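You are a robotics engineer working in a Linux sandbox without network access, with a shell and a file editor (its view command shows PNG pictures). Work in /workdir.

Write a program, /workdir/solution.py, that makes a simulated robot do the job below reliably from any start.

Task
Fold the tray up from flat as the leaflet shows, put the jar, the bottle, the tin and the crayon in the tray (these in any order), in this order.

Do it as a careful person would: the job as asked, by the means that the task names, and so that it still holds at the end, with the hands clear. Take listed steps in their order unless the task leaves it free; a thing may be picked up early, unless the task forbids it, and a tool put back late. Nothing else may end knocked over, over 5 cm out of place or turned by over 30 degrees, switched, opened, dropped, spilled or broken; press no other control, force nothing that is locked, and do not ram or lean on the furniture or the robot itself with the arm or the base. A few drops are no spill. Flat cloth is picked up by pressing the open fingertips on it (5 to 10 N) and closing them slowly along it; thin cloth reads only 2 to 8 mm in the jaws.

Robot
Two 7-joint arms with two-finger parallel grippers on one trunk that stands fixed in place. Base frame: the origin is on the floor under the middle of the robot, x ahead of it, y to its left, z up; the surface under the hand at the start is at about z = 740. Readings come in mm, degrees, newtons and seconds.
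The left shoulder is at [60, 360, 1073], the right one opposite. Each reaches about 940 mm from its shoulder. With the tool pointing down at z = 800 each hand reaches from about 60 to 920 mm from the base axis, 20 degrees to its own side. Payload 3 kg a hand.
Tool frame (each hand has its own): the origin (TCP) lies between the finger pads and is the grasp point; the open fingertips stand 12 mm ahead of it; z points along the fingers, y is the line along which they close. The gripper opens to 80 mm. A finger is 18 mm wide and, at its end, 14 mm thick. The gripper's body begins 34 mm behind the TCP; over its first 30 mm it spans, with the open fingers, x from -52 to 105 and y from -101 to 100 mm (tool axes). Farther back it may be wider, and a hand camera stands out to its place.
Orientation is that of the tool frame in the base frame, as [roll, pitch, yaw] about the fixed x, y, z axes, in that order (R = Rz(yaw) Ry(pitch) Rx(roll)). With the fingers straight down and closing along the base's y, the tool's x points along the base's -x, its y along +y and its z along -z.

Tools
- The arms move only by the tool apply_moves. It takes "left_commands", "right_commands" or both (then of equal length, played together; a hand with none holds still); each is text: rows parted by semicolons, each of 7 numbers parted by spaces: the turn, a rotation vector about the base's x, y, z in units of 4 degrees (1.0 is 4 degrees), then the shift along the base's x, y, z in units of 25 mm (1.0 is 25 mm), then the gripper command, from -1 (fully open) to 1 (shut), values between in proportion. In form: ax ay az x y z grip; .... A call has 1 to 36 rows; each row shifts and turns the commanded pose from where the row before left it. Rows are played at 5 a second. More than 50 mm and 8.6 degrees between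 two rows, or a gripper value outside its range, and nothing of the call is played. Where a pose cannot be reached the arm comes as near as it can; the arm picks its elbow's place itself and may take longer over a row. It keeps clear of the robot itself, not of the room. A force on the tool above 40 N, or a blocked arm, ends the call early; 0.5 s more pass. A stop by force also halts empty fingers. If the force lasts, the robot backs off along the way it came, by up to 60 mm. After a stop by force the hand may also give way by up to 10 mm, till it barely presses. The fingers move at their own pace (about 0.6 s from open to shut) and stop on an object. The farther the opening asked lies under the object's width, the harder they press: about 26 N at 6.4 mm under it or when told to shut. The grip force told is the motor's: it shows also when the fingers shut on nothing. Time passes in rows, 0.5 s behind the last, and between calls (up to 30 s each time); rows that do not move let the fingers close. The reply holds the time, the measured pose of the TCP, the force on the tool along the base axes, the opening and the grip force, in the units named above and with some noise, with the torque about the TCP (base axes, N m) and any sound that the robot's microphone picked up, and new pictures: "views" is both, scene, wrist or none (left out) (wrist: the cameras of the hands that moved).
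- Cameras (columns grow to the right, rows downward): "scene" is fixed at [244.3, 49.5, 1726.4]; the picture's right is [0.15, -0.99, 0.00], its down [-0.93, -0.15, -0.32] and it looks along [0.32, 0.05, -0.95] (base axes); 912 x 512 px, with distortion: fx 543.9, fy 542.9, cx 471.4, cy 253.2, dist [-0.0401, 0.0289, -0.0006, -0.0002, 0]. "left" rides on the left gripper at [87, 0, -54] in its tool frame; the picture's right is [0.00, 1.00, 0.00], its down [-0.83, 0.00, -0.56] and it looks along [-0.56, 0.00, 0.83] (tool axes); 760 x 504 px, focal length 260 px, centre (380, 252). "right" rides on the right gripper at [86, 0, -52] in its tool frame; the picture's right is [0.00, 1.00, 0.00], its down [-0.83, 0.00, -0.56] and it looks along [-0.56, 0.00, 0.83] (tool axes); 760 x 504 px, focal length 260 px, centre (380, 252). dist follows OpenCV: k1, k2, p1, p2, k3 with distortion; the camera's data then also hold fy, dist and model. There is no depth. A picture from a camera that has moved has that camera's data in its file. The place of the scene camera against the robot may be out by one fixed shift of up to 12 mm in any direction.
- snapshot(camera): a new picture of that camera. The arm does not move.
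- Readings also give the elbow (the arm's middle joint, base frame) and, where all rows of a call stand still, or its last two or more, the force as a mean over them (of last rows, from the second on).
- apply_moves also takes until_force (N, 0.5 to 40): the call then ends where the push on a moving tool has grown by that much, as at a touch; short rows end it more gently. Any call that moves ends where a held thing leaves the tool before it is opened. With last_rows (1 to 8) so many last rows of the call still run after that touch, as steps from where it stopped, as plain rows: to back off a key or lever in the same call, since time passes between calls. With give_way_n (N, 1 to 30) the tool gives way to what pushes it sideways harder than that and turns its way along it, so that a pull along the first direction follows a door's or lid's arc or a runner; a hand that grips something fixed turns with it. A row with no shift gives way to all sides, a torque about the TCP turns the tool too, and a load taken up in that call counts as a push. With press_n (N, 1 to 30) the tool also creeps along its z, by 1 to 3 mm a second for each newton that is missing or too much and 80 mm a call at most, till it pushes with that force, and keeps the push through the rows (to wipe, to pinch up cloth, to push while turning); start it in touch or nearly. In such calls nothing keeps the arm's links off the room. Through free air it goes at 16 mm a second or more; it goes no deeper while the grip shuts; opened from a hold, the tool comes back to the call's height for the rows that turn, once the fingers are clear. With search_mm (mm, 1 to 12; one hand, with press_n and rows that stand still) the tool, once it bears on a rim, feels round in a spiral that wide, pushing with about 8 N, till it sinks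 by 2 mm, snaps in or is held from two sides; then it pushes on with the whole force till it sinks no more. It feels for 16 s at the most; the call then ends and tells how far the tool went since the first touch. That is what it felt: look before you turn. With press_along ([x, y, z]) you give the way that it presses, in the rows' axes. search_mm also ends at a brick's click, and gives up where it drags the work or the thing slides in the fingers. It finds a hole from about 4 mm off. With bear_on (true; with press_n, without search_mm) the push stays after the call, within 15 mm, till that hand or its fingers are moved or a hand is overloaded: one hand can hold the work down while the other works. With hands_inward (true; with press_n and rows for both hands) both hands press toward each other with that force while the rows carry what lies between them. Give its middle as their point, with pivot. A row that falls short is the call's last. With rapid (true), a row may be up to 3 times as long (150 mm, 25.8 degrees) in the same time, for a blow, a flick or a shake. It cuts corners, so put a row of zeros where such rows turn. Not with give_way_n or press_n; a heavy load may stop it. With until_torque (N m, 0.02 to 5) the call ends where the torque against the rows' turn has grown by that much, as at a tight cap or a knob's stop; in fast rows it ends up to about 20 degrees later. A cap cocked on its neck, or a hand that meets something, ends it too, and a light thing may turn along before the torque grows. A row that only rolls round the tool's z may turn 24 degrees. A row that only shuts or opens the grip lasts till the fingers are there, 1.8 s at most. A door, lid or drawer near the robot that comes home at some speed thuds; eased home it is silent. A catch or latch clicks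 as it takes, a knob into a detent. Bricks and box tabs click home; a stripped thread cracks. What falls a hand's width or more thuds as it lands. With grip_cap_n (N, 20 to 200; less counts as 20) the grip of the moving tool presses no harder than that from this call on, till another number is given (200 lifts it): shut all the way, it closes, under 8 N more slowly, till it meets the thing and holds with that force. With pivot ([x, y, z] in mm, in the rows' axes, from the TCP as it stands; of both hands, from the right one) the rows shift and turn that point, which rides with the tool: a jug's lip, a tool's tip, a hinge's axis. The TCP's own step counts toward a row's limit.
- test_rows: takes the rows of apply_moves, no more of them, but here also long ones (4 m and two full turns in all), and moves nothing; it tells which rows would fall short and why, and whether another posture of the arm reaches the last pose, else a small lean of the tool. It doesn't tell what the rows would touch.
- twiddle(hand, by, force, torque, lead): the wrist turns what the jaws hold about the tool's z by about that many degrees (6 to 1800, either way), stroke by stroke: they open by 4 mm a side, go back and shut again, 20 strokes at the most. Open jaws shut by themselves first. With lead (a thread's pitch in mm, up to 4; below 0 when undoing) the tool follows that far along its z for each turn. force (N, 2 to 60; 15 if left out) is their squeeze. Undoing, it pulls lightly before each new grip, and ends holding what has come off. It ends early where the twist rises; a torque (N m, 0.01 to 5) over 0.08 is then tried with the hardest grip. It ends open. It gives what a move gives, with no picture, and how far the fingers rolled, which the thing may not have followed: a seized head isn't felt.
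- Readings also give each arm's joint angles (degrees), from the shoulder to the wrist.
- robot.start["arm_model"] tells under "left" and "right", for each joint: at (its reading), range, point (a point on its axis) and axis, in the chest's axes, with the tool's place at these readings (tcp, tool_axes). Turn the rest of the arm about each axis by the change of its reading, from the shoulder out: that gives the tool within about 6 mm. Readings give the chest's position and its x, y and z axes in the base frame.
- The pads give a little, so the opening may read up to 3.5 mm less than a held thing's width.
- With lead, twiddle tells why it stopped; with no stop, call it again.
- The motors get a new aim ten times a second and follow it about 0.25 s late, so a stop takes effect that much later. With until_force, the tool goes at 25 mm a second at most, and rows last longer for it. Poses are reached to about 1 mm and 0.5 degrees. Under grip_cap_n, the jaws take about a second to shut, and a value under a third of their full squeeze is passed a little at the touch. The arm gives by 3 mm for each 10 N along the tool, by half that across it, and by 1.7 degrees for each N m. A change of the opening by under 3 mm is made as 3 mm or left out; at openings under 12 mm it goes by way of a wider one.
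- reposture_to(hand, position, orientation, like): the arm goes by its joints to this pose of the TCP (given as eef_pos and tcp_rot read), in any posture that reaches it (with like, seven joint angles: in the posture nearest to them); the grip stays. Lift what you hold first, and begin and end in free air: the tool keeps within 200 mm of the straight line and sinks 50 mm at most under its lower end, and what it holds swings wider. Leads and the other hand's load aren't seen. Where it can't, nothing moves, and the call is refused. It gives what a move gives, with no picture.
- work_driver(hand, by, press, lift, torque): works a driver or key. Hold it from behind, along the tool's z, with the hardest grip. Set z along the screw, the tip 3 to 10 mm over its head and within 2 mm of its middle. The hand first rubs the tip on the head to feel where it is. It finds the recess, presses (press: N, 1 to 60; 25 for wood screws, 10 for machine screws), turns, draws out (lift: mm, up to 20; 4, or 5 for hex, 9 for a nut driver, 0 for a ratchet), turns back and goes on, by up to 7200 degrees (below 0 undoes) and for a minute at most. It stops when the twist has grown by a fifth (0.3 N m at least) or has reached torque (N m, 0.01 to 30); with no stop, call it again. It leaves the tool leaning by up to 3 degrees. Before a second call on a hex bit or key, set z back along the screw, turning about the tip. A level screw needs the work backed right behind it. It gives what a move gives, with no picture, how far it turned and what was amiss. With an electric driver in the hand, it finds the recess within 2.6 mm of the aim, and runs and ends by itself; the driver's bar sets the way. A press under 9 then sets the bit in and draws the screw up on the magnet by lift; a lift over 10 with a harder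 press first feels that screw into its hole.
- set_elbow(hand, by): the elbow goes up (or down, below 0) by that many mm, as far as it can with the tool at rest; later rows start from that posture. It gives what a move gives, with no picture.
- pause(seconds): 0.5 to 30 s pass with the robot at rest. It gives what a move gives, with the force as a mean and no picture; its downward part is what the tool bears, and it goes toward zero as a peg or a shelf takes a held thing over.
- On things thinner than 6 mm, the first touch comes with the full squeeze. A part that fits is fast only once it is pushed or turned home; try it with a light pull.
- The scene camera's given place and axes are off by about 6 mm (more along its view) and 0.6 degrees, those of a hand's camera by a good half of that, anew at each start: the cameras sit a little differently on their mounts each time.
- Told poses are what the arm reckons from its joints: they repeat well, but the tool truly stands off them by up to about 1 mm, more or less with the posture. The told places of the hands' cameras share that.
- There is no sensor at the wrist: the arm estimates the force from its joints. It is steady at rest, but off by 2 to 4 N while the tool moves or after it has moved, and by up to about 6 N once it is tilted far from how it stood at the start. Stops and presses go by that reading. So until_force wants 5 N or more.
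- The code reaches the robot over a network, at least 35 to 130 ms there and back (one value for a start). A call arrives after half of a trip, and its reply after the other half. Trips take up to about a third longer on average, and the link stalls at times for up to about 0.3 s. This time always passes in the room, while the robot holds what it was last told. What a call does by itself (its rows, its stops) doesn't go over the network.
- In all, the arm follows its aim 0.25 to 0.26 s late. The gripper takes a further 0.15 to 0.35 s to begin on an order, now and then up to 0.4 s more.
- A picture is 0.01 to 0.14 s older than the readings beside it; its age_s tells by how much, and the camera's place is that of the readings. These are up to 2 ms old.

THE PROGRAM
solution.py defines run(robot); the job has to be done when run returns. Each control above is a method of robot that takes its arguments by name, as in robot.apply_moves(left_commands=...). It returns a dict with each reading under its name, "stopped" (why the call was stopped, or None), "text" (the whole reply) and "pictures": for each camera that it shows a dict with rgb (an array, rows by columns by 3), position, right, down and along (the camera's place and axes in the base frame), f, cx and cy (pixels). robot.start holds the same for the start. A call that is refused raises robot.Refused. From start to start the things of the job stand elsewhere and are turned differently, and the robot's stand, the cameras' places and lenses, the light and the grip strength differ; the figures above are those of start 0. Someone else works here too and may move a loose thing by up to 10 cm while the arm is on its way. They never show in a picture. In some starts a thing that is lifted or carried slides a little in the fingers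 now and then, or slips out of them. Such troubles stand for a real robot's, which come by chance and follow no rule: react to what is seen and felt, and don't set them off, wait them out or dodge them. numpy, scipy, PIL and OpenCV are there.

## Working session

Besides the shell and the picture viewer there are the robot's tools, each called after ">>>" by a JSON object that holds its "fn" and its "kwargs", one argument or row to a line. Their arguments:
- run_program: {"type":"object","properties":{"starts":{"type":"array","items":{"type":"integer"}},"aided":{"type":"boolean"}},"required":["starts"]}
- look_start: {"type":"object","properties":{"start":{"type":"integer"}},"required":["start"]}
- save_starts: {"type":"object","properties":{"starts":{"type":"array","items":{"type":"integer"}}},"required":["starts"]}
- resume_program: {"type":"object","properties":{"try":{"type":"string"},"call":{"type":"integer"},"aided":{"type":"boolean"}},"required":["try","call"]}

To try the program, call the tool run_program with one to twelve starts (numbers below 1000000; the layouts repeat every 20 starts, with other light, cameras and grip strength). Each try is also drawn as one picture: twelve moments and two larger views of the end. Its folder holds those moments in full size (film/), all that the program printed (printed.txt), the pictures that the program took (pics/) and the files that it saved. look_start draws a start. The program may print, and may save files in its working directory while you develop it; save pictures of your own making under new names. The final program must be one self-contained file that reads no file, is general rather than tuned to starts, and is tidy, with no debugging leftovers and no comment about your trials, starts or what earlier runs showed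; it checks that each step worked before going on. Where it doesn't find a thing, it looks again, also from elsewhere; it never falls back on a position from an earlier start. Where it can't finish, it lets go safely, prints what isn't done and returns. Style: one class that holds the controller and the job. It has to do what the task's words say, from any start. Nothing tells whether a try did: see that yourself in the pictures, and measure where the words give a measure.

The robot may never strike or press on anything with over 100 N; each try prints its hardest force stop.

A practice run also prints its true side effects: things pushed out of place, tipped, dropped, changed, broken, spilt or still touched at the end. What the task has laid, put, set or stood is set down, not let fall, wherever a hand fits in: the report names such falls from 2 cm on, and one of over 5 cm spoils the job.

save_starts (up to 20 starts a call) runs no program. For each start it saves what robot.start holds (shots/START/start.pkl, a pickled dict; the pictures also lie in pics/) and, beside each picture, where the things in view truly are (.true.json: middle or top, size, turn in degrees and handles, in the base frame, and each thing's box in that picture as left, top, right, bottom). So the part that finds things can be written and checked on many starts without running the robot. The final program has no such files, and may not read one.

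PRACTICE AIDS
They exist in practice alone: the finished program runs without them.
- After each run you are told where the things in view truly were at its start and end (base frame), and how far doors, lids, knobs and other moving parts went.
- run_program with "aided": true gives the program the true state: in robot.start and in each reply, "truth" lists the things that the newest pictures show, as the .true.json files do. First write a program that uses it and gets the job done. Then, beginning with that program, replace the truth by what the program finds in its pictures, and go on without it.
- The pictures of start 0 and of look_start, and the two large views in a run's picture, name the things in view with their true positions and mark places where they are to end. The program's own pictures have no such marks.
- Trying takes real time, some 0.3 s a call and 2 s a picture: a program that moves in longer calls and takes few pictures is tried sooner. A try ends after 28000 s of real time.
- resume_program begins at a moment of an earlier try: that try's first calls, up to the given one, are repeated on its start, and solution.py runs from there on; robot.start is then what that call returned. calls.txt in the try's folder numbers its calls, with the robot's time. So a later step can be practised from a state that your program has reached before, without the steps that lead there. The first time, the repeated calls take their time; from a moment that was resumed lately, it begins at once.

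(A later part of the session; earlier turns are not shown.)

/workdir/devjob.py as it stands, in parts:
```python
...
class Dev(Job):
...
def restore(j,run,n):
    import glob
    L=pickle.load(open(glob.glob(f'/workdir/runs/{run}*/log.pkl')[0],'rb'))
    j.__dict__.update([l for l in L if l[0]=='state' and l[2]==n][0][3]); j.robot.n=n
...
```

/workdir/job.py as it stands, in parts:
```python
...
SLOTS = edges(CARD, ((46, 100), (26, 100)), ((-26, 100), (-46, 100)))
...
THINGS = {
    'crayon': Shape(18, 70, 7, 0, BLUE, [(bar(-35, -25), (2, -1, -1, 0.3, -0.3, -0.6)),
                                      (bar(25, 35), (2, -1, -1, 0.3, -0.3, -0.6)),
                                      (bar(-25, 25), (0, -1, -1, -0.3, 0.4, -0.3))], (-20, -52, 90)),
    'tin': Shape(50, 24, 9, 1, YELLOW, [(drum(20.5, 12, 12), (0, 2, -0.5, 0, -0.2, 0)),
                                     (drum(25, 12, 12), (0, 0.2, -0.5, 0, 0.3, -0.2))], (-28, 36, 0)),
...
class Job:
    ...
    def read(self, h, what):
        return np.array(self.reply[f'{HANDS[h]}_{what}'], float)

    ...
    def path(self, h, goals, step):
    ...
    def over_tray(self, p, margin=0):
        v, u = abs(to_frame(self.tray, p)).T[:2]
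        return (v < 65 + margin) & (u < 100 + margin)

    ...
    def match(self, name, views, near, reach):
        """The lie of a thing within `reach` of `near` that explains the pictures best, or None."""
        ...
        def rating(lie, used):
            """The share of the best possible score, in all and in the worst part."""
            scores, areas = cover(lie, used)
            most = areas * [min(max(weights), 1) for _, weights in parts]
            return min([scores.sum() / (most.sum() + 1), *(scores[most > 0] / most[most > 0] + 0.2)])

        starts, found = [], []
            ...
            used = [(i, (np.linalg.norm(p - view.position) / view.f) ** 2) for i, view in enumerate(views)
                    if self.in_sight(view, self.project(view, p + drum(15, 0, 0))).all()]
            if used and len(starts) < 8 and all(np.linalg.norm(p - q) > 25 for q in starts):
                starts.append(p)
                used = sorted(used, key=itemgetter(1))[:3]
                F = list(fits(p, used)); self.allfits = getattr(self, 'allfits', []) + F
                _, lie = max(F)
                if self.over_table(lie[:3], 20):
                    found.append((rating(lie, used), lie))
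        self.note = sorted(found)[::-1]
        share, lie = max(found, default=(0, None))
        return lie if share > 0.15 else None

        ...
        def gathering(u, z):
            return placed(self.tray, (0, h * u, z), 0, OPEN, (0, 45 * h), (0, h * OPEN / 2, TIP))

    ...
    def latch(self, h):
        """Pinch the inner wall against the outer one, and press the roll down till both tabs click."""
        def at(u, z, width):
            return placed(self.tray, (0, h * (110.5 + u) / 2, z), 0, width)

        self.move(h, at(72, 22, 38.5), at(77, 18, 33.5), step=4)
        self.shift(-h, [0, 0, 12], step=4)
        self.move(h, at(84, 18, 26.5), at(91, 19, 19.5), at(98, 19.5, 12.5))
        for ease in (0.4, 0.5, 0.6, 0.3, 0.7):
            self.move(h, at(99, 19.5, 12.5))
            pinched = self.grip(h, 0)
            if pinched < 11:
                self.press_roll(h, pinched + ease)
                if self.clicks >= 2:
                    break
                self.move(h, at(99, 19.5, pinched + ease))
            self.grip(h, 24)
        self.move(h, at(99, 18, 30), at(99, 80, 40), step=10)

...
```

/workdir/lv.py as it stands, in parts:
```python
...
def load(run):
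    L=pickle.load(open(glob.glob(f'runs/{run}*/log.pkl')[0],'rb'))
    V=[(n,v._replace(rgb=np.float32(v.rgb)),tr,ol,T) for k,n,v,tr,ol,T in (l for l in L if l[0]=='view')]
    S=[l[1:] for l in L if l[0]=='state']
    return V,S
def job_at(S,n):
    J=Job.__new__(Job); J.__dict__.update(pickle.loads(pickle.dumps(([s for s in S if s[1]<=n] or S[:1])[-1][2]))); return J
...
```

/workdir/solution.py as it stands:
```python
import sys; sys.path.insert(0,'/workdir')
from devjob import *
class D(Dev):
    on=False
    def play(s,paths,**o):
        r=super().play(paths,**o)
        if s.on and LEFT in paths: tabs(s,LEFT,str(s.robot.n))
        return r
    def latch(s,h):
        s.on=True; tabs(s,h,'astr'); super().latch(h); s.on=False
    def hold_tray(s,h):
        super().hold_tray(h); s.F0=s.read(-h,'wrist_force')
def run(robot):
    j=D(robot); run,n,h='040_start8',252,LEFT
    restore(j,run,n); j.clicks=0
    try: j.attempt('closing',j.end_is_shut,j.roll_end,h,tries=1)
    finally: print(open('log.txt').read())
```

>>> {"fn": "resume_program", "kwargs": {
  "try": "040_start8",
  "call": 252,
  "aided": true
}}

```text
start 8: the program ran to its end; ended at 555 s after 69 calls; force stops 0; side effects: none; picture: runs/047_start8/film.png
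truly, at the start (base frame, mm): tray middle [693.0, -69.0, 759.0], turned -93.0 degrees; jar middle [862.0, 153.0, 784.0], turned -31.0 degrees; tray inside top [697.0, -69.0, 761.0], turned -93.0 degrees; bottle middle [832.0, -359.0, 784.0], turned -79.0 degrees; tin middle [592.0, 158.0, 770.0], turned 131.0 degrees; crayon middle [563.0, -378.0, 767.0], turned -175.0 degrees; tray left front ear middle [605.0, 70.0, 759.0], turned to 0.0 degrees (shut 90.0, open 0.0); tray left inner wall middle [703.0, 132.0, 759.0], turned to 0.0 degrees (shut 90.0, open 0.0); tray left wall top middle [701.0, 100.0, 759.0], turned to 0.0 degrees (shut 90.0, open 0.0); tray left outer wall middle [700.0, 68.0, 759.0], turned to 0.0 degrees (shut 90.0, open 0.0); tray right inner wall middle [684.0, -271.0, 759.0], turned to 0.0 degrees (shut 90.0, open 0.0); tray right wall top middle [685.0, -239.0, 759.0], turned to 0.0 degrees (shut 90.0, open 0.0); tray right front ear middle [593.0, -199.0, 759.0], turned to 0.0 degrees (shut 90.0, open 0.0); tray front wall middle [598.0, -65.0, 759.0], turned to 0.0 degrees (shut 90.0, open 0.0); tray right outer wall middle [687.0, -207.0, 759.0], turned to 0.0 degrees (shut 90.0, open 0.0); tray right back ear middle [781.0, -208.0, 759.0], turned to 0.0 degrees (shut 90.0, open 0.0)
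truly, at the end (base frame, mm): tray middle [580.0, -67.0, 760.0], turned 87.0 degrees; jar middle [862.0, 153.0, 784.0], turned -31.0 degrees; tray inside top [576.0, -67.0, 761.0], turned 87.0 degrees; bottle middle [832.0, -359.0, 784.0], turned -79.0 degrees; tin middle [723.0, 219.0, 770.0], turned 143.0 degrees; crayon middle [690.0, -386.0, 767.0], turned 177.0 degrees; tray left inner wall middle [568.0, -268.0, 760.0], turned to 0.0 degrees (shut 90.0, open 0.0); tray left wall top middle [570.0, -236.0, 759.0], turned to 0.0 degrees (shut 90.0, open 0.0); tray right wall top middle [586.0, 38.0, 818.0], turned to 87.3 degrees (shut 90.0, open 0.0); tray left back ear middle [536.0, -172.0, 788.0], turned to 84.3 degrees (shut 90.0, open 0.0); tray left outer wall middle [572.0, -204.0, 760.0], turned to -0.0 degrees (shut 90.0, open 0.0); tray right outer wall middle [586.0, 42.0, 789.0], turned to 89.5 degrees (shut 90.0, open 0.0); tray left front ear middle [611.0, -175.0, 788.0], turned to 87.1 degrees (shut 90.0, open 0.0); tray right inner wall middle [586.0, 34.0, 789.0], turned to 91.9 degrees (shut 90.0, open 0.0); tray right front ear middle [624.0, 36.0, 788.0], turned to 89.6 degrees (shut 90.0, open 0.0); tray back wall middle [512.0, -63.0, 789.0], turned to 87.9 degrees (shut 90.0, open 0.0)
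truly, parts that move: tray left front ear turns from 90 (shut) to 0 (open) degrees: 0 at the start, 0 to 88.1 on the way, 87.1 at the end; tray left inner wall turns from 90 (shut) to 0 (open) degrees: 0 at the start, 0 to 0 on the way, 0 at the end; tray left wall top turns from 90 (shut) to 0 (open) degrees: 0 at the start, 0 to 0 on the way, 0 at the end; tray left outer wall turns from 90 (shut) to 0 (open) degrees: 0 at the start, 0 to 0.4 on the way, -0 at the end; tray right inner wall turns from 90 (shut) to 0 (open) degrees: 0 at the start, 0 to 114.4 on the way, 91.9 at the end; tray right wall top turns from 90 (shut) to 0 (open) degrees: 0 at the start, 0 to 88.3 on the way, 87.3 at the end; tray right front ear turns from 90 (shut) to 0 (open) degrees: 0 at the start, 0 to 89.9 on the way, 89.6 at the end; tray front wall turns from 90 (shut) to 0 (open) degrees: 0 at the start, 0 to 87.9 on the way, 87.9 at the end
astr   at 0.2 94.0 31.6 cmd 0.0 94.7 30.7 F 0 1 2 o38.6 g0 c0 89.0 72.7 60.8 tab u58.94 z21.90
270    at 0.1 93.5 18.5 cmd 0.0 93.8 18.0 F 1 1 2 o33.8 g1 c0 88.2 70.8 80.4 tab u73.30 z11.28
273    at -0.1 104.6 19.2 cmd 0.0 104.2 19.5 F 1 1 -1 o12.7 g2 c0 89.6 70.7 104.8 tab u96.78 z3.17
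275    at -0.2 104.5 19.2 cmd 0.0 104.8 19.5 F 1 1 -1 o12.7 g2 c0 89.6 70.7 104.8 tab u96.78 z3.17
277    at -0.1 104.6 19.2 cmd 0.0 104.8 19.5 F 1 1 -1 o8.9 g45 c0 90.0 70.4 109.7 tab u101.51 z2.95
279    at -0.1 104.5 19.2 cmd 0.0 104.8 19.5 F 1 1 -1 o9.1 g10 c0 90.0 68.8 111.2 tab u101.47 z3.13
281    at 0.0 104.5 19.1 cmd 0.0 104.8 19.5 F 1 1 -1 o8.9 g45 c0 90.0 68.1 111.9 tab u101.51 z3.21
283    at 0.0 104.5 19.1 cmd 0.0 104.8 19.5 F 1 1 -1 o8.9 g45 c0 90.0 68.0 112.0 tab u101.51 z3.22
285    at 0.0 104.4 19.3 cmd 0.0 104.8 19.5 F 1 0 -1 o24.0 g1 c0 88.7 60.8 100.3 tab u82.95 z7.76
287    at 0.1 104.9 19.7 cmd 0.0 104.8 19.5 F 0 1 -1 o11.3 g1 c0 89.9 64.7 112.2 tab u98.49 z3.69
289    at 0.1 104.9 19.6 cmd 0.0 104.8 19.5 F 0 1 -1 o8.9 g44 c0 90.1 66.3 113.6 tab u101.48 z3.40
291    at 0.1 104.8 19.6 cmd 0.0 104.8 19.5 F 0 1 -1 o9.1 g5 c0 90.2 65.4 114.4 tab u101.42 z3.49
293    at 0.2 104.8 19.6 cmd 0.0 104.8 19.5 F 0 1 -1 o9.1 g4 c0 90.2 65.4 114.4 tab u101.42 z3.49
295    at 0.6 104.2 16.3 cmd 0.0 104.8 13.5 F 2 1 4 o9.1 g5 c0 90.2 65.7 114.2 tab u101.51 z3.46
297    at 0.6 104.5 15.6 cmd -0.9 105.6 7.7 F -2 3 14 o9.4 g5 c0 90.0 70.5 109.6 tab u101.50 z2.94
299    at 0.7 104.7 15.3 cmd -2.1 106.6 5.7 F 2 1 17 o9.4 g5 c0 90.0 72.9 107.2 tab u101.41 z2.66
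301    at 0.9 104.8 15.1 cmd -1.5 106.4 4.9 F 1 2 17 o9.4 g6 c0 89.9 75.9 104.4 tab u101.52 z2.32
303    at 0.9 104.8 14.7 cmd -1.5 106.4 4.9 F 1 2 17 o9.6 g6 c2 89.7 80.2 100.1 tab u101.41 z1.83
305    at 0.7 103.3 14.2 cmd -1.5 106.4 3.7 F 2 0 17 o15.6 g0 c2 90.1 86.7 93.8 tab u101.53 z0.99
307    at 0.7 103.0 14.0 cmd -1.0 106.2 2.4 F -0 1 20 o15.6 g0 c2 90.3 88.3 92.1 tab u101.42 z0.77
309    at 0.8 103.1 14.0 cmd -1.0 106.2 2.4 F 0 1 20 o15.6 g0 c2 90.3 88.3 92.1 tab u101.42 z0.77
311    at 0.2 104.4 80.5 cmd 0.0 104.8 80.0 F 0 0 -1 o40.1 g0 c2 89.5 87.3 91.9 tab u100.18 z1.00
#252 t0 closing
  tray v-139 u-2 y-0.6 q0.87 err 0 -3 -0.2 F=86 B=82 LF=88 LB=85 RF=88 RB=87
   press w9.3 o8.9 g45 F0 clicks 0
   press w9.4 o15.6 g0 F21 clicks 2
  tray v-138 u-5 y-0.7 q0.83 err -0 -2 0.0 F=88 B=88 LF=87 LB=84 RF=90 RB=90 Ro=90 Rt=87 Ri=92
```

```bash
cd /workdir && sed -i 's/for ease in (0.4, 0.5, 0.6, 0.3, 0.7):/for ease in (0.6, 0.8, 0.5, 0.9, 0.7):/' job.py && cat > drv.py <<'EOF'
import sys; sys.path.insert(0,'/workdir')
from devjob import *
def run(robot): Dev(robot).run()
EOF
cp drv.py solution.py
```

```text
(no output)
```

>>> {"fn": "run_program", "kwargs": {
  "starts": [1,3,5,6,10,18],
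  "aided": true
}}

```text
start 1: the program ran to its end; ended at 812 s after 448 calls; force stops 0; side effects: none; picture: runs/048_start1/film.png
truly, at the start (base frame, mm): tray middle [597.0, -42.0, 759.0], turned -92.0 degrees; jar middle [700.0, 231.0, 784.0], turned 14.0 degrees; tray inside top [601.0, -42.0, 761.0], turned -92.0 degrees; bottle middle [682.0, -344.0, 784.0], turned -58.0 degrees; tin middle [466.0, 194.0, 770.0], turned 72.0 degrees; crayon middle [496.0, -379.0, 767.0], turned 121.0 degrees; tray left inner wall middle [602.0, 160.0, 759.0], turned to 0.0 degrees (shut 90.0, open 0.0); tray left wall top middle [601.0, 128.0, 759.0], turned to 0.0 degrees (shut 90.0, open 0.0); tray left outer wall middle [600.0, 96.0, 759.0], turned to 0.0 degrees (shut 90.0, open 0.0); tray left back ear middle [694.0, 90.0, 759.0], turned to 0.0 degrees (shut 90.0, open 0.0); tray left front ear middle [506.0, 95.0, 759.0], turned to 0.0 degrees (shut 90.0, open 0.0); tray back wall middle [692.0, -44.0, 759.0], turned to 0.0 degrees (shut 90.0, open 0.0); touch-up tray board middle [622.0, -43.0, 749.0], turned -92.0 degrees; tray front wall middle [501.0, -39.0, 759.0], turned to 0.0 degrees (shut 90.0, open 0.0); tray right inner wall middle [591.0, -244.0, 759.0], turned to 0.0 degrees (shut 90.0, open 0.0); tray right wall top middle [592.0, -212.0, 759.0], turned to 0.0 degrees (shut 90.0, open 0.0)
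truly, at the end (base frame, mm): tray middle [527.0, -41.0, 759.0], turned 88.0 degrees; jar middle [700.0, 231.0, 784.0], turned 14.0 degrees; tray inside top [523.0, -41.0, 761.0], turned 88.0 degrees; bottle middle [556.0, -83.0, 787.0], turned -57.0 degrees; tin middle [501.0, -4.0, 773.0], turned 99.0 degrees; crayon middle [507.0, -90.0, 770.0], turned -92.0 degrees; tray left wall top middle [524.0, -146.0, 818.0], turned to 90.3 degrees (shut 90.0, open 0.0); tray right wall top middle [530.0, 64.0, 818.0], turned to 88.7 degrees (shut 90.0, open 0.0); tray left outer wall middle [524.0, -149.0, 789.0], turned to 89.5 degrees (shut 90.0, open 0.0); tray right outer wall middle [530.0, 68.0, 789.0], turned to 89.5 degrees (shut 90.0, open 0.0); tray right inner wall middle [530.0, 61.0, 789.0], turned to 90.6 degrees (shut 90.0, open 0.0); tray right front ear middle [567.0, 63.0, 787.0], turned to 89.6 degrees (shut 90.0, open 0.0); tray back wall middle [461.0, -39.0, 789.0], turned to 90.2 degrees (shut 90.0, open 0.0); tray front wall middle [594.0, -43.0, 789.0], turned to 89.6 degrees (shut 90.0, open 0.0)
truly, parts that move: tray left inner wall turns from 90 (shut) to 0 (open) degrees: 0 at the start, 0 to 108 on the way, 89 at the end; tray left wall top turns from 90 (shut) to 0 (open) degrees: 0 at the start, 0 to 99.7 on the way, 90.3 at the end; tray left outer wall turns from 90 (shut) to 0 (open) degrees: 0 at the start, -0.4 to 90.4 on the way, 89.5 at the end; tray left back ear turns from 90 (shut) to 0 (open) degrees: 0 at the start, -23.9 to 148.1 on the way, 89.6 at the end; tray left front ear turns from 90 (shut) to 0 (open) degrees: 0 at the start, -22.6 to 149 on the way, 89.6 at the end; tray back wall turns from 90 (shut) to 0 (open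) degrees: 0 at the start, 0 to 144.9 on the way, 90.2 at the end; tray front wall turns from 90 (shut) to 0 (open) degrees: 0 at the start, 0 to 144.6 on the way, 89.6 at the end; tray right inner wall turns from 90 (shut) to 0 (open) degrees: 0 at the start, 0 to 113.9 on the way, 90.6 at the end
#405 While putting the bottle in the tray: the bottle is no longer where it was
#448 The tray is folded and holds all four things.
#448 t812 end

start 3: the program ran to its end; ended at 759 s after 435 calls; force stops 0; side effects: none; picture: runs/048_start3/film.png
truly, at the start (base frame, mm): tray middle [706.0, 117.0, 759.0], turned -90.0 degrees; jar middle [825.0, 462.0, 784.0], turned 122.0 degrees; tray inside top [710.0, 117.0, 761.0], turned -90.0 degrees; bottle middle [755.0, -160.0, 784.0], turned -127.0 degrees; tin middle [622.0, 386.0, 770.0], turned 76.0 degrees; crayon middle [659.0, -210.0, 767.0], turned 159.0 degrees; tray left front ear middle [612.0, 252.0, 759.0], turned to 0.0 degrees (shut 90.0, open 0.0); tray left inner wall middle [706.0, 319.0, 759.0], turned to -0.0 degrees (shut 90.0, open 0.0); tray left wall top middle [706.0, 287.0, 759.0], turned to -0.0 degrees (shut 90.0, open 0.0); tray left outer wall middle [706.0, 255.0, 759.0], turned to 0.0 degrees (shut 90.0, open 0.0); tray front wall middle [610.0, 117.0, 759.0], turned to -0.0 degrees (shut 90.0, open 0.0); tray left back ear middle [800.0, 252.0, 759.0], turned to 0.0 degrees (shut 90.0, open 0.0); touch-up tray board middle [731.0, 117.0, 749.0], turned -90.0 degrees; tray right front ear middle [611.0, -17.0, 759.0], turned to 0.0 degrees (shut 90.0, open 0.0); tray back wall middle [801.0, 117.0, 759.0], turned to -0.0 degrees (shut 90.0, open 0.0); tray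 right wall top middle [706.0, -53.0, 759.0], turned to -0.0 degrees (shut 90.0, open 0.0)
truly, at the end (base frame, mm): tray middle [636.0, 118.0, 759.0], turned 90.0 degrees; jar middle [825.0, 462.0, 784.0], turned 122.0 degrees; tray inside top [632.0, 118.0, 761.0], turned 90.0 degrees; bottle middle [668.0, 76.0, 787.0], turned -143.0 degrees; tin middle [608.0, 153.0, 773.0], turned 76.0 degrees; crayon middle [618.0, 67.0, 770.0], turned -91.0 degrees; tray right wall top middle [637.0, 223.0, 818.0], turned to 87.8 degrees (shut 90.0, open 0.0); tray left wall top middle [636.0, 13.0, 818.0], turned to 90.4 degrees (shut 90.0, open 0.0); tray right outer wall middle [637.0, 226.0, 789.0], turned to 89.5 degrees (shut 90.0, open 0.0); tray left outer wall middle [636.0, 9.0, 789.0], turned to 89.5 degrees (shut 90.0, open 0.0); tray right inner wall middle [637.0, 219.0, 789.0], turned to 91.5 degrees (shut 90.0, open 0.0); tray left inner wall middle [636.0, 16.0, 789.0], turned to 88.9 degrees (shut 90.0, open 0.0); tray right front ear middle [674.0, 223.0, 788.0], turned to 89.6 degrees (shut 90.0, open 0.0); tray back wall middle [570.0, 118.0, 789.0], turned to 90.3 degrees (shut 90.0, open 0.0); tray front wall middle [703.0, 118.0, 789.0], turned to 89.4 degrees (shut 90.0, open 0.0)
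truly, parts that move: tray left front ear turns from 90 (shut) to 0 (open) degrees: 0 at the start, -19.2 to 147.2 on the way, 89.6 at the end; tray left inner wall turns from 90 (shut) to 0 (open) degrees: -0 at the start, -0.1 to 106.1 on the way, 88.9 at the end; tray left wall top turns from 90 (shut) to 0 (open) degrees: -0 at the start, -0 to 99.8 on the way, 90.4 at the end; tray left outer wall turns from 90 (shut) to 0 (open) degrees: 0 at the start, -0.1 to 90.4 on the way, 89.5 at the end; tray front wall turns from 90 (shut) to 0 (open) degrees: -0 at the start, -0 to 143.2 on the way, 89.4 at the end; tray left back ear turns from 90 (shut) to 0 (open) degrees: 0 at the start, -22 to 147.2 on the way, 89.6 at the end; tray right front ear turns from 90 (shut) to 0 (open) degrees: 0 at the start, -19.2 to 147.9 on the way, 89.6 at the end; tray back wall turns from 90 (shut) to 0 (open) degrees: -0 at the start, -0 to 144.2 on the way, 90.3 at the end
#435 The tray is folded and holds all four things.
#435 t758 end

start 5: the program ran to its end; ended at 916 s after 553 calls; force stops 0; side effects: none; picture: runs/048_start5/film.png
truly, at the start (base frame, mm): tray middle [695.0, 131.0, 759.0], turned -92.0 degrees; jar middle [855.0, 384.0, 784.0], turned 117.0 degrees; tray inside top [699.0, 131.0, 761.0], turned -92.0 degrees; bottle middle [810.0, -141.0, 784.0], turned -49.0 degrees; tin middle [575.0, 374.0, 770.0], turned -93.0 degrees; crayon middle [542.0, -140.0, 767.0], turned -59.0 degrees; tray right inner wall middle [687.0, -71.0, 759.0], turned to 0.0 degrees (shut 90.0, open 0.0); tray right front ear middle [595.0, 0.0, 759.0], turned to 0.0 degrees (shut 90.0, open 0.0); tray right wall top middle [688.0, -39.0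, 759.0], turned to 0.0 degrees (shut 90.0, open 0.0); tray left front ear middle [606.0, 269.0, 759.0], turned to 0.0 degrees (shut 90.0, open 0.0); tray right outer wall middle [689.0, -7.0, 759.0], turned to 0.0 degrees (shut 90.0, open 0.0); tray left inner wall middle [703.0, 332.0, 759.0], turned to 0.0 degrees (shut 90.0, open 0.0); tray left wall top middle [702.0, 300.0, 759.0], turned to 0.0 degrees (shut 90.0, open 0.0); tray left outer wall middle [700.0, 268.0, 759.0], turned to 0.0 degrees (shut 90.0, open 0.0); tray right back ear middle [784.0, -8.0, 759.0], turned to 0.0 degrees (shut 90.0, open 0.0); tray front wall middle [599.0, 135.0, 759.0], turned to 0.0 degrees (shut 90.0, open 0.0)
truly, at the end (base frame, mm): tray middle [627.0, 132.0, 759.0], turned 87.0 degrees; jar middle [855.0, 384.0, 784.0], turned 117.0 degrees; tray inside top [623.0, 133.0, 761.0], turned 87.0 degrees; bottle middle [658.0, 89.0, 787.0], turned -84.0 degrees; tin middle [600.0, 170.0, 773.0], turned -114.0 degrees; crayon middle [604.0, 80.0, 770.0], turned 87.0 degrees; tray left wall top middle [622.0, 27.0, 818.0], turned to 89.3 degrees (shut 90.0, open 0.0); tray right wall top middle [632.0, 237.0, 818.0], turned to 86.8 degrees (shut 90.0, open 0.0); tray left outer wall middle [622.0, 24.0, 789.0], turned to 89.5 degrees (shut 90.0, open 0.0); tray right outer wall middle [632.0, 241.0, 789.0], turned to 89.5 degrees (shut 90.0, open 0.0); tray left inner wall middle [622.0, 31.0, 789.0], turned to 90.0 degrees (shut 90.0, open 0.0); tray right inner wall middle [632.0, 234.0, 789.0], turned to 92.5 degrees (shut 90.0, open 0.0); tray right front ear middle [669.0, 236.0, 788.0], turned to 89.6 degrees (shut 90.0, open 0.0); tray back wall middle [561.0,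 136.0, 789.0], turned to 90.6 degrees (shut 90.0, open 0.0); tray front wall middle [694.0, 129.0, 789.0], turned to 89.5 degrees (shut 90.0, open 0.0); appliance branch middle [615.0, 436.0, 570.0], turned -90.0 degrees
truly, parts that move: tray right inner wall turns from 90 (shut) to 0 (open) degrees: 0 at the start, 0 to 120.3 on the way, 92.5 at the end; tray right front ear turns from 90 (shut) to 0 (open) degrees: 0 at the start, -22.5 to 151.8 on the way, 89.6 at the end; tray right wall top turns from 90 (shut) to 0 (open) degrees: 0 at the start, 0 to 89.2 on the way, 86.8 at the end; tray left front ear turns from 90 (shut) to 0 (open) degrees: 0 at the start, -22.5 to 149.6 on the way, 89.6 at the end; tray right outer wall turns from 90 (shut) to 0 (open) degrees: 0 at the start, 0 to 90.4 on the way, 89.5 at the end; tray left inner wall turns from 90 (shut) to 0 (open) degrees: 0 at the start, -0.1 to 110 on the way, 90 at the end; tray left wall top turns from 90 (shut) to 0 (open) degrees: 0 at the start, 0 to 99.8 on the way, 89.3 at the end; tray left outer wall turns from 90 (shut) to 0 (open) degrees: 0 at the start, -0.2 to 90.4 on the way, 89.5 at the end
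#47 While keeping the crayon out of the way: stopped in row 3 (right hand): the held thing left the tool; the commanded pose is now the measured one
#553 The tray is folded and holds all four things.
#553 t916 end

start 6: the program ran to its end; ended at 832 s after 489 calls; force stops 0; side effects: none; picture: runs/048_start6/film.png
truly, at the start (base frame, mm): tray middle [750.0, 57.0, 759.0], turned -91.0 degrees; jar middle [884.0, 339.0, 784.0], turned -35.0 degrees; tray inside top [754.0, 57.0, 761.0], turned -91.0 degrees; bottle middle [850.0, -227.0, 784.0], turned 98.0 degrees; tin middle [622.0, 310.0, 770.0], turned -96.0 degrees; crayon middle [695.0, -271.0, 767.0], turned -171.0 degrees; tray left front ear middle [658.0, 194.0, 759.0], turned to 0.0 degrees (shut 90.0, open 0.0); tray right front ear middle [654.0, -76.0, 759.0], turned to 0.0 degrees (shut 90.0, open 0.0); tray right inner wall middle [747.0, -144.0, 759.0], turned to 0.0 degrees (shut 90.0, open 0.0); tray right wall top middle [747.0, -112.0, 759.0], turned to 0.0 degrees (shut 90.0, open 0.0); tray front wall middle [655.0, 59.0, 759.0], turned to 0.0 degrees (shut 90.0, open 0.0); tray right outer wall middle [748.0, -80.0, 759.0], turned to 0.0 degrees (shut 90.0, open 0.0); tray left wall top middle [753.0, 227.0, 759.0], turned to 0.0 degrees (shut 90.0, open 0.0); tray left outer wall middle [753.0, 195.0, 759.0], turned to 0.0 degrees (shut 90.0, open 0.0); tray left inner wall middle [754.0, 259.0, 759.0], turned to 0.0 degrees (shut 90.0, open 0.0); tray right back ear middle [842.0, -79.0, 759.0], turned to 0.0 degrees (shut 90.0, open 0.0)
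truly, at the end (base frame, mm): tray middle [682.0, 60.0, 759.0], turned 89.0 degrees; jar middle [884.0, 339.0, 784.0], turned -35.0 degrees; tray inside top [678.0, 60.0, 761.0], turned 89.0 degrees; bottle middle [715.0, 16.0, 787.0], turned 66.0 degrees; tin middle [657.0, 94.0, 773.0], turned -102.0 degrees; crayon middle [661.0, 4.0, 770.0], turned -91.0 degrees; tray right wall top middle [684.0, 165.0, 818.0], turned to 88.1 degrees (shut 90.0, open 0.0); tray left wall top middle [681.0, -45.0, 818.0], turned to 89.9 degrees (shut 90.0, open 0.0); tray right outer wall middle [684.0, 169.0, 789.0], turned to 89.5 degrees (shut 90.0, open 0.0); tray left outer wall middle [681.0, -49.0, 789.0], turned to 89.5 degrees (shut 90.0, open 0.0); tray right inner wall middle [684.0, 161.0, 789.0], turned to 91.2 degrees (shut 90.0, open 0.0); tray left inner wall middle [681.0, -41.0, 789.0], turned to 89.4 degrees (shut 90.0, open 0.0); tray right front ear middle [721.0, 165.0, 788.0], turned to 89.6 degrees (shut 90.0, open 0.0); tray back wall middle [616.0, 61.0, 789.0], turned to 90.5 degrees (shut 90.0, open 0.0); tray front wall middle [749.0, 59.0, 789.0], turned to 89.5 degrees (shut 90.0, open 0.0)
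truly, parts that move: tray left front ear turns from 90 (shut) to 0 (open) degrees: 0 at the start, -23.4 to 150.4 on the way, 89.6 at the end; tray right front ear turns from 90 (shut) to 0 (open) degrees: 0 at the start, -23.4 to 152.2 on the way, 89.6 at the end; tray right inner wall turns from 90 (shut) to 0 (open) degrees: 0 at the start, 0 to 111 on the way, 91.2 at the end; tray right wall top turns from 90 (shut) to 0 (open) degrees: 0 at the start, 0 to 89.4 on the way, 88.1 at the end; tray front wall turns from 90 (shut) to 0 (open) degrees: 0 at the start, 0 to 144.7 on the way, 89.5 at the end; tray right outer wall turns from 90 (shut) to 0 (open) degrees: 0 at the start, 0 to 90.4 on the way, 89.5 at the end; tray left wall top turns from 90 (shut) to 0 (open) degrees: 0 at the start, 0 to 99.7 on the way, 89.9 at the end; tray left outer wall turns from 90 (shut) to 0 (open) degrees: 0 at the start, -0.1 to 90.4 on the way, 89.5 at the end
#489 The tray is folded and holds all four things.
#489 t832 end

start 10: the program ran to its end; ended at 825 s after 453 calls; force stops 0; side effects: none; picture: runs/048_start10/film.png
truly, at the start (base frame, mm): tray middle [703.0, -35.0, 759.0], turned -89.0 degrees; jar middle [839.0, 300.0, 784.0], turned -38.0 degrees; tray inside top [707.0, -35.0, 761.0], turned -89.0 degrees; bottle middle [719.0, -311.0, 784.0], turned -4.0 degrees; tin middle [597.0, 189.0, 770.0], turned -118.0 degrees; crayon middle [649.0, -363.0, 767.0], turned 64.0 degrees; tray left front ear middle [607.0, 99.0, 759.0], turned to 0.0 degrees (shut 90.0, open 0.0); tray left inner wall middle [700.0, 167.0, 759.0], turned to 0.0 degrees (shut 90.0, open 0.0); tray right front ear middle [611.0, -171.0, 759.0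], turned to 0.0 degrees (shut 90.0, open 0.0); tray left wall top middle [701.0, 135.0, 759.0], turned to 0.0 degrees (shut 90.0, open 0.0); tray right inner wall middle [707.0, -236.0, 759.0], turned to 0.0 degrees (shut 90.0, open 0.0); tray right wall top middle [706.0, -204.0, 759.0], turned to 0.0 degrees (shut 90.0, open 0.0); tray left outer wall middle [701.0, 103.0, 759.0], turned to 0.0 degrees (shut 90.0, open 0.0); tray right outer wall middle [706.0, -172.0, 759.0], turned to 0.0 degrees (shut 90.0, open 0.0); tray front wall middle [608.0, -36.0, 759.0], turned to 0.0 degrees (shut 90.0, open 0.0); tray right back ear middle [800.0, -168.0, 759.0], turned to 0.0 degrees (shut 90.0, open 0.0)
truly, at the end (base frame, mm): tray middle [634.0, -37.0, 759.0], turned 90.0 degrees; jar middle [839.0, 300.0, 784.0], turned -38.0 degrees; tray inside top [630.0, -37.0, 761.0], turned 90.0 degrees; bottle middle [666.0, -78.0, 787.0], turned -4.0 degrees; tin middle [608.0, -1.0, 773.0], turned -85.0 degrees; crayon middle [615.0, -90.0, 770.0], turned 90.0 degrees; tray left wall top middle [635.0, -143.0, 817.0], turned to 90.4 degrees (shut 90.0, open 0.0); tray right wall top middle [633.0, 68.0, 818.0], turned to 87.9 degrees (shut 90.0, open 0.0); tray left outer wall middle [635.0, -146.0, 789.0], turned to 89.5 degrees (shut 90.0, open 0.0); tray right outer wall middle [633.0, 71.0, 789.0], turned to 89.5 degrees (shut 90.0, open 0.0); tray right inner wall middle [633.0, 64.0, 789.0], turned to 91.3 degrees (shut 90.0, open 0.0); tray right front ear middle [670.0, 68.0, 788.0], turned to 89.6 degrees (shut 90.0, open 0.0); tray back wall middle [568.0, -38.0, 789.0], turned to 90.2 degrees (shut 90.0, open 0.0); tray front wall middle [701.0, -37.0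, 789.0], turned to 89.4 degrees (shut 90.0, open 0.0)
truly, parts that move: tray left front ear turns from 90 (shut) to 0 (open) degrees: 0 at the start, -22.1 to 149.3 on the way, 89.6 at the end; tray left inner wall turns from 90 (shut) to 0 (open) degrees: 0 at the start, 0 to 107.7 on the way, 88.8 at the end; tray right front ear turns from 90 (shut) to 0 (open) degrees: 0 at the start, -22.1 to 150.5 on the way, 89.6 at the end; tray left wall top turns from 90 (shut) to 0 (open) degrees: 0 at the start, 0 to 99.8 on the way, 90.4 at the end; tray right inner wall turns from 90 (shut) to 0 (open) degrees: 0 at the start, 0 to 117.8 on the way, 91.3 at the end; tray right wall top turns from 90 (shut) to 0 (open) degrees: 0 at the start, 0 to 89.7 on the way, 87.9 at the end; tray left outer wall turns from 90 (shut) to 0 (open) degrees: 0 at the start, -0.1 to 90.4 on the way, 89.5 at the end; tray right outer wall turns from 90 (shut) to 0 (open) degrees: 0 at the start, 0 to 90.4 on the way, 89.5 at the end
#44 While keeping the tin out of the way: the hand met something on its way to the tin
#453 The tray is folded and holds all four things.
#453 t825 end

start 18: the program ran to its end; ended at 830 s after 459 calls; force stops 0; side effects: none; picture: runs/048_start18/film.png
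truly, at the start (base frame, mm): tray middle [642.0, 26.0, 759.0], turned -91.0 degrees; jar middle [707.0, 306.0, 784.0], turned -85.0 degrees; tray inside top [646.0, 26.0, 761.0], turned -91.0 degrees; bottle middle [687.0, -262.0, 784.0], turned -96.0 degrees; tin middle [554.0, 389.0, 764.0], turned 123.0 degrees; crayon middle [557.0, -301.0, 767.0], turned -125.0 degrees; tray left inner wall middle [646.0, 227.0, 759.0], turned to -0.0 degrees (shut 90.0, open 0.0); tray left wall top middle [646.0, 195.0, 759.0], turned to -0.0 degrees (shut 90.0, open 0.0); tray left outer wall middle [645.0, 163.0, 759.0], turned to 0.0 degrees (shut 90.0, open 0.0); tray left front ear middle [551.0, 162.0, 759.0], turned to 0.0 degrees (shut 90.0, open 0.0); tray left back ear middle [739.0, 158.0, 759.0], turned to 0.0 degrees (shut 90.0, open 0.0); tray right front ear middle [545.0, -107.0, 759.0], turned to 0.0 degrees (shut 90.0, open 0.0); tray right inner wall middle [638.0, -176.0, 759.0], turned to -0.0 degrees (shut 90.0, open 0.0); tray right wall top middle [639.0, -144.0, 759.0], turned to -0.0 degrees (shut 90.0, open 0.0); tray right outer wall middle [639.0, -112.0, 759.0], turned to 0.0 degrees (shut 90.0, open 0.0); tray front wall middle [546.0, 28.0, 759.0], turned to -0.0 degrees (shut 90.0, open 0.0)
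truly, at the end (base frame, mm): tray middle [572.0, 27.0, 759.0], turned 89.0 degrees; jar middle [707.0, 306.0, 784.0], turned -85.0 degrees; tray inside top [568.0, 27.0, 761.0], turned 89.0 degrees; bottle middle [604.0, -16.0, 787.0], turned -113.0 degrees; tin middle [546.0, 62.0, 773.0], turned 38.0 degrees; crayon middle [552.0, -26.0, 770.0], turned -91.0 degrees; tray right wall top middle [574.0, 133.0, 818.0], turned to 89.2 degrees (shut 90.0, open 0.0); tray left wall top middle [570.0, -78.0, 818.0], turned to 90.0 degrees (shut 90.0, open 0.0); tray right outer wall middle [574.0, 136.0, 789.0], turned to 89.5 degrees (shut 90.0, open 0.0); tray left outer wall middle [570.0, -81.0, 789.0], turned to 89.5 degrees (shut 90.0, open 0.0); tray right inner wall middle [574.0, 129.0, 789.0], turned to 90.1 degrees (shut 90.0, open 0.0); tray left inner wall middle [570.0, -74.0, 789.0], turned to 89.3 degrees (shut 90.0, open 0.0); tray right front ear middle [611.0, 132.0, 788.0], turned to 89.6 degrees (shut 90.0, open 0.0); tray back wall middle [506.0, 28.0, 789.0], turned to 90.5 degrees (shut 90.0, open 0.0); tray front wall middle [639.0, 26.0, 789.0], turned to 89.4 degrees (shut 90.0, open 0.0)
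truly, parts that move: tray left inner wall turns from 90 (shut) to 0 (open) degrees: -0 at the start, -0 to 111.5 on the way, 89.3 at the end; tray left wall top turns from 90 (shut) to 0 (open) degrees: -0 at the start, -0 to 99.8 on the way, 90 at the end; tray left outer wall turns from 90 (shut) to 0 (open) degrees: 0 at the start, 0 to 90.4 on the way, 89.5 at the end; tray left front ear turns from 90 (shut) to 0 (open) degrees: 0 at the start, -23.2 to 147.5 on the way, 89.6 at the end; tray left back ear turns from 90 (shut) to 0 (open) degrees: 0 at the start, -22.6 to 147.7 on the way, 89.6 at the end; tray right front ear turns from 90 (shut) to 0 (open) degrees: 0 at the start, -23.2 to 146.6 on the way, 89.6 at the end; tray right inner wall turns from 90 (shut) to 0 (open) degrees: -0 at the start, -0.1 to 109.9 on the way, 90.1 at the end; tray right wall top turns from 90 (shut) to 0 (open) degrees: -0 at the start, -0 to 92.2 on the way, 89.2 at the end
#459 The tray is folded and holds all four things.
#459 t830 end
```

```bash
cd /workdir; for r in 1 3 5 6 10 18; do echo == $r; grep -v "^  tray\|^   wall\|^   ear\|^#" runs/048_start$r/log.txt | cut -c1-110 | tr '\n' ';' | sed 's/  */ /g'; echo; done
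```

```text
== 1
 tin v-163 u233 z12 h0 t0 q0.43 err [0. 0.4 0. ]; grasp yaw-15 lean[ 0. -0.] slant0 span50; down left0.0 o49.2; tin v-10 u316 z12 h0 t0 q0.57 err [0.2 0.3 0. ]; press w9.5 o15.8 g0 F20 clicks 2; press w10.0 o15.8 g0 F21 clicks 2; crayon v-117 u-339 z9 h304 t90 q0.46 err [0.7 0.3 0. ]; grasp yaw-56 lean[-0. 0.] slant0 span18; down left4.7 o17.2; tin v-10 u316 z12 h0 t0 q0.58 err [-0.1 0.4 0. ]; grasp yaw-15 lean[ 0. -0.] slant0 span50; down left3.6 o48.8; bottle v67 u-299 z26 h0 t0 q0.37 err [-0.3 0.9 0. ]; grasp yaw0 lean[-0. -0.] slant0 span33;!! #405 While putting the bottle in the tray: the bottle is no longer where it was; bottle v132 u-281 z26 h0 t0 q0.37 err [-0.3 0.8 0. ]; grasp yaw0 lean[-0. -0.] slant0 span33; down left0.0 o31.7;!! #448 The tray is folded and holds all four things.;
== 3
 tin v-110 u269 z12 h0 t0 q0.63 err [-0.5 1. 0. ]; grasp yaw0 lean[-0. -0.] slant0 span50; down left0.0 o48.8; tin v-10 u290 z12 h0 t0 q0.63 err [-0.8 0.7 0. ]; press w9.6 o16.0 g0 F23 clicks 2; press w9.6 o15.6 g0 F21 clicks 2; crayon v-70 u-327 z9 h340 t90 q0.61 err [1. 0.6 0. ]; grasp yaw-20 lean[-0. 0.] slant0 span18; down left4.8 o17.2; tin v-10 u290 z12 h0 t0 q0.63 err [-0.8 0.8 0. ]; grasp yaw0 lean[-0. -0.] slant0 span50; down left4.3 o48.8; bottle v24 u-277 z26 h0 t0 q0.39 err [-1.1 0.2 0. ]; grasp yaw15 lean[-0. -0.] slant0 span33; down left0.0 o31.2;!! #435 The tray is folded and holds all four things.;
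== 5
 crayon v-168 u-277 z9 h303 t90 q0.40 err [-1. 1.1 0. ]; grasp yaw123 lean[-0. 0.] slant0 span18;!! #47 While keeping the crayon out of the way: stopped in row 3 (right hand): the held thing left the tool; t; crayon v-193 u-267 z9 h153 t90 q0.41 err [-3.2 -0.3 7. ]; grasp yaw-27 lean[ 0. -0.] slant0 span18; down left8.4 o17.0; crayon v-274 u-289 z-9 h176 t90 q0.45 err [1. 0.6 0. ]; tin v-156 u238 z12 h0 t0 q0.53 err [0.9 0.4 0. ]; grasp yaw0 lean[-0. -0.] slant0 span50; down left0.0 o49.3; tin v-275 u291 z-6 h0 t0 q0.55 err [1.3 1.1 0. ]; press w9.4 o10.9 g4 F25 clicks 0; press w9.6 o16.3 g0 F22 clicks 2; press w9.7 o9.2 g20 F2 clicks 0; press w10.1 o12.2 g4 F26 clicks 0; press w9.9 o16.0 g0 F22 clicks 2; crayon v-274 u-289 z-9 h177 t90 q0.45 err [0.9 0.5 0. ]; grasp yaw-3 lean[ 0. -0.] slant0 span18; down left4.4 o17.3; tin v-274 u292 z-6 h0 t0 q0.54 err [2.5 1.7 0. ]; grasp yaw15 lean[-0. -0.] slant0 span50; down left4.8 o49.6; bottle v99 u-266 z26 h0 t0 q0.35 err [-2.2 0.7 0. ]; grasp yaw15 lean[-11.6 -3.1] slant-12 span33; down left0.0 o31.6; bottle v60 u-289 z26 h0 t0 q0.33 err [-2.2 0.7 0. ]; grasp yaw15 lean[-0. -0.] slant0 span33; down left0.0 o31.6;!! #553 The tray is folded and holds all four things.;
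== 6
 tin v-159 u250 z12 h0 t0 q0.46 err [-0.5 -0.9 0. ]; grasp yaw0 lean[-0. -0.] slant0 span50; down left0.0 o48.4; tin v-276 u289 z-6 h0 t0 q0.41 err [-0.4 -0.6 0. ]; crayon v-73 u-329 z9 h7 t90 q0.50 err [ 2.9 -0.6 0. ]; grasp yaw7 lean[-0. -0.] slant0 span18; down left0.0 o16.9; crayon v-11 u-316 z9 h180 t90 q0.49 err [ 1.7 -1.1 0. ]; press w9.6 o15.4 g0 F22 clicks 2; press w9.6 o16.5 g0 F18 clicks 2; crayon v-10 u-315 z9 h181 t90 q0.49 err [ 2.7 -0.4 0. ]; grasp yaw1 lean[0. 0.] slant0 span18; down left4.3 o16.9; tin v-276 u290 z-6 h0 t0 q0.41 err [-0.8 -0.4 0. ]; grasp yaw0 lean[-0. -0.] slant0 span50; down left0.0 o48.6; bottle v78 u-283 z26 h0 t0 q0.61 err [-0.2 -0.4 0. ]; grasp yaw15 lean[-11.6 -3.1] slant-12 span33; down left0.0 o31.5; bottle v25 u-315 z26 h0 t0 q0.60 err [-1.1 -0.5 0. ]; grasp yaw15 lean[-0. -0.] slant0 span33; down left0.0 o31.5;!! #489 The tray is folded and holds all four things.;
== 10
 tin v-129 u226 z12 h0 t0 q0.50 err [-0.4 -0.4 0. ]; grasp yaw-15 lean[ 0. -0.] slant0 span50;!! #44 While keeping the tin out of the way: the hand met something on its way to the tin; tin v-133 u255 z12 h0 t0 q0.48 err [-0.8 -0.6 0. ]; grasp yaw-15 lean[ 0. -0.] slant0 span50; down left0.0 o48.6; tin v-8 u289 z12 h0 t0 q0.65 err [-1.2 -0.1 0. ]; press w9.6 o15.5 g0 F22 clicks 2; press w9.6 o15.5 g0 F21 clicks 2; crayon v-84 u-326 z9 h62 t90 q0.43 err [1.4 0.4 0. ]; grasp yaw62 lean[-0. -0.] slant0 span18; down left4.9 o16.9; tin v-8 u289 z12 h0 t0 q0.63 err [-0.8 -0. 0. ]; grasp yaw-15 lean[ 0. -0.] slant0 span50; down left0.0 o48.9; bottle v-15 u-275 z26 h0 t0 q0.45 err [-1.3 0.3 0. ]; grasp yaw0 lean[-0. -0.] slant0 span33; down left0.0 o31.2;!! #453 The tray is folded and holds all four things.;
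== 18
 tin v-123 u360 z7 h88 t37 q0.49 err [-1.4 -1.1 0.7]; tin v-123 u360 z7 h89 t38 q0.49 err [-1.6 -1.5 0.8]; grasp yaw75 lean[ 0.7 37.9] slant0 span50; down left0.0 o49.3; tin v-273 u290 z-6 h0 t0 q0.42 err [-0.3 -0.6 0. ]; press w9.6 o15.5 g0 F20 clicks 2; press w9.8 o15.5 g0 F22 clicks 2; crayon v-102 u-328 z9 h233 t90 q0.46 err [1.1 0.4 0. ]; grasp yaw53 lean[0. 0.] slant0 span18; down left4.3 o17.3; tin v-273 u291 z-6 h0 t0 q0.43 err [-0.4 -0.4 0. ]; grasp yaw0 lean[-0. -0.] slant0 span50; down left4.3 o49.0; bottle v24 u-287 z26 h0 t0 q0.36 err [-1.8 -0.8 0. ]; grasp yaw15 lean[-0. -0.] slant0 span33; down left0.0 o31.3;!! #459 The tray is folded and holds all four things.;
```

```bash
cd /workdir && python3 - <<'EOF'
s=open('/workdir/job.py').read()
def rep(a,b):
    global s
    assert s.count(a)==1,(s.count(a),a)
    s=s.replace(a,b)
rep("""            most = areas * [min(max(weights), 1) for _, weights in parts]
            return min([scores.sum() / (most.sum() + 1), *(scores[most > 0] / most[most > 0] + 0.2)])
""","""            best = np.array([min(max(weights), 1) for _, weights in parts])
            self.parts = scores / (areas + 1)
            return min([scores.sum() / (areas @ best + 1), *(scores / (areas + 1) + np.where(best, 0.2, 0.75))[:-1]])
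""")
rep("found.append((rating(lie, used), lie))","found.append((rating(lie, used), lie)); self.allparts = getattr(self, 'allparts', []) + [(found[-1][0], lie, self.parts)]")
open('/workdir/job.py','w').write(s)
EOF
cat > t15.py <<'EOF'
"""ratings of all four things in overhead tray views"""
from lv import *
from multiprocessing import Pool
np.set_printoptions(precision=2,suppress=True,linewidth=200)
def one(run):
    V,S=load(run); out=[run]
    first=min(s[1] for s in S if s[0].startswith('putting'))
    W=[x for x in V if x[0]>first and np.hypot(*(x[1].position[:2]-x[2][:2]))<30 and abs(x[1].axes[2,2])>0.98]
    n,v,tr,ol,T=W[-1]; J=job_at(S,n); J.tray=tr
    for name in THINGS:
        J.allparts=[]; J.match(name,[v],np.array(tr),130); c=np.array(T[name]['centre'])
        out+=[name+('+' if J.over_tray(c) else '-')]+['%s%.2f'%('T' if np.linalg.norm(l[:3]-c)<22 else 'f',q)+(str(p) if name=='jar' else '') for q,l,p in J.allparts]
    return ' '.join(out)
if __name__=='__main__':
    with Pool(2) as p: print(*p.map(one,sys.argv[1:]),sep='\n')
EOF
OMP_NUM_THREADS=1 python3 t15.py 048_start1/ 048_start3 048_start5 048_start6 048_start10 048_start18 040_start7 040_start13 2>&1 | tail -12; grep -n "closing" runs/048_start5/log.txt
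```

```text
The above exception was the direct cause of the following exception:

Traceback (most recent call last):
  File "/workdir/t15.py", line 15, in <module>
    with Pool(2) as p: print(*p.map(one,sys.argv[1:]),sep='\n')
                              ~~~~~^^^^^^^^^^^^^^^^^^
IndexError: list index out of range
39:#275 t480 closing the left end
44:#332 t578 closing the right end
```

```bash
cd /workdir && sed -i "s#glob.glob(f'runs/{run}\*/log.pkl')\[0\]#(glob.glob(f'runs/{run}/log.pkl') or glob.glob(f'runs/{run}*/log.pkl'))[0]#" lv.py && sed -i "s#glob.glob(f'/workdir/runs/{run}\*/log.pkl')\[0\]#f'/workdir/runs/{run}/log.pkl'#" devjob.py && OMP_NUM_THREADS=1 python3 t15.py 048_start1 048_start3 048_start5 048_start6 048_start10 048_start18 040_start7 040_start13 2>&1 | tail -12; FULL=1 R=150 COLS=4 python3 lv.py 048_start10 36,39,42,52 1.0 >/dev/null
```

```text
048_start1 crayon+ T0.56 T0.56 tin+ T0.36 bottle+ T0.40 jar- f0.15[ 0.43 -0.6  -0.05] f0.21[ 0.51 -0.54 -0.02]
048_start3 crayon+ T0.56 T0.56 tin+ T0.36 bottle+ T0.25 jar- f0.15[ 0.41 -0.57 -0.04] f0.10[ 0.51 -0.65 -0.03]
048_start5 crayon+ T0.57 T0.57 tin+ T0.35 bottle+ T0.26 jar- f0.15[ 0.5  -0.6  -0.03] f0.15[ 0.41 -0.59 -0.04]
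048_start6 crayon+ T0.56 T0.56 tin+ T0.35 bottle+ T0.37 jar- f0.15[ 0.48 -0.6  -0.03] f0.09[ 0.43 -0.66 -0.04]
048_start10 crayon+ T0.56 T0.56 tin+ T0.36 bottle+ T0.34 jar- f0.28[ 0.58 -0.47 -0.03] f0.10[ 0.42 -0.65 -0.04]
048_start18 crayon+ T0.57 T0.57 tin+ T0.36 bottle+ T0.32 jar- f0.05[ 0.49 -0.7  -0.01] f0.13[ 0.42 -0.62 -0.04]
040_start7 crayon+ f-0.09 T0.57 T0.57 tin+ T0.37 bottle+ T0.33 jar+ T0.56[ 1.38 -0.02 -0.46] f0.02[ 0.49 -0.73 -0.01] f-0.05[ 0.44 -0.8  -0.01]
040_start13 crayon+ T0.56 T0.56 tin+ T0.35 bottle+ T0.38 jar- f0.17[ 0.48 -0.58 -0.03] f0.10[ 0.43 -0.65 -0.04]
```

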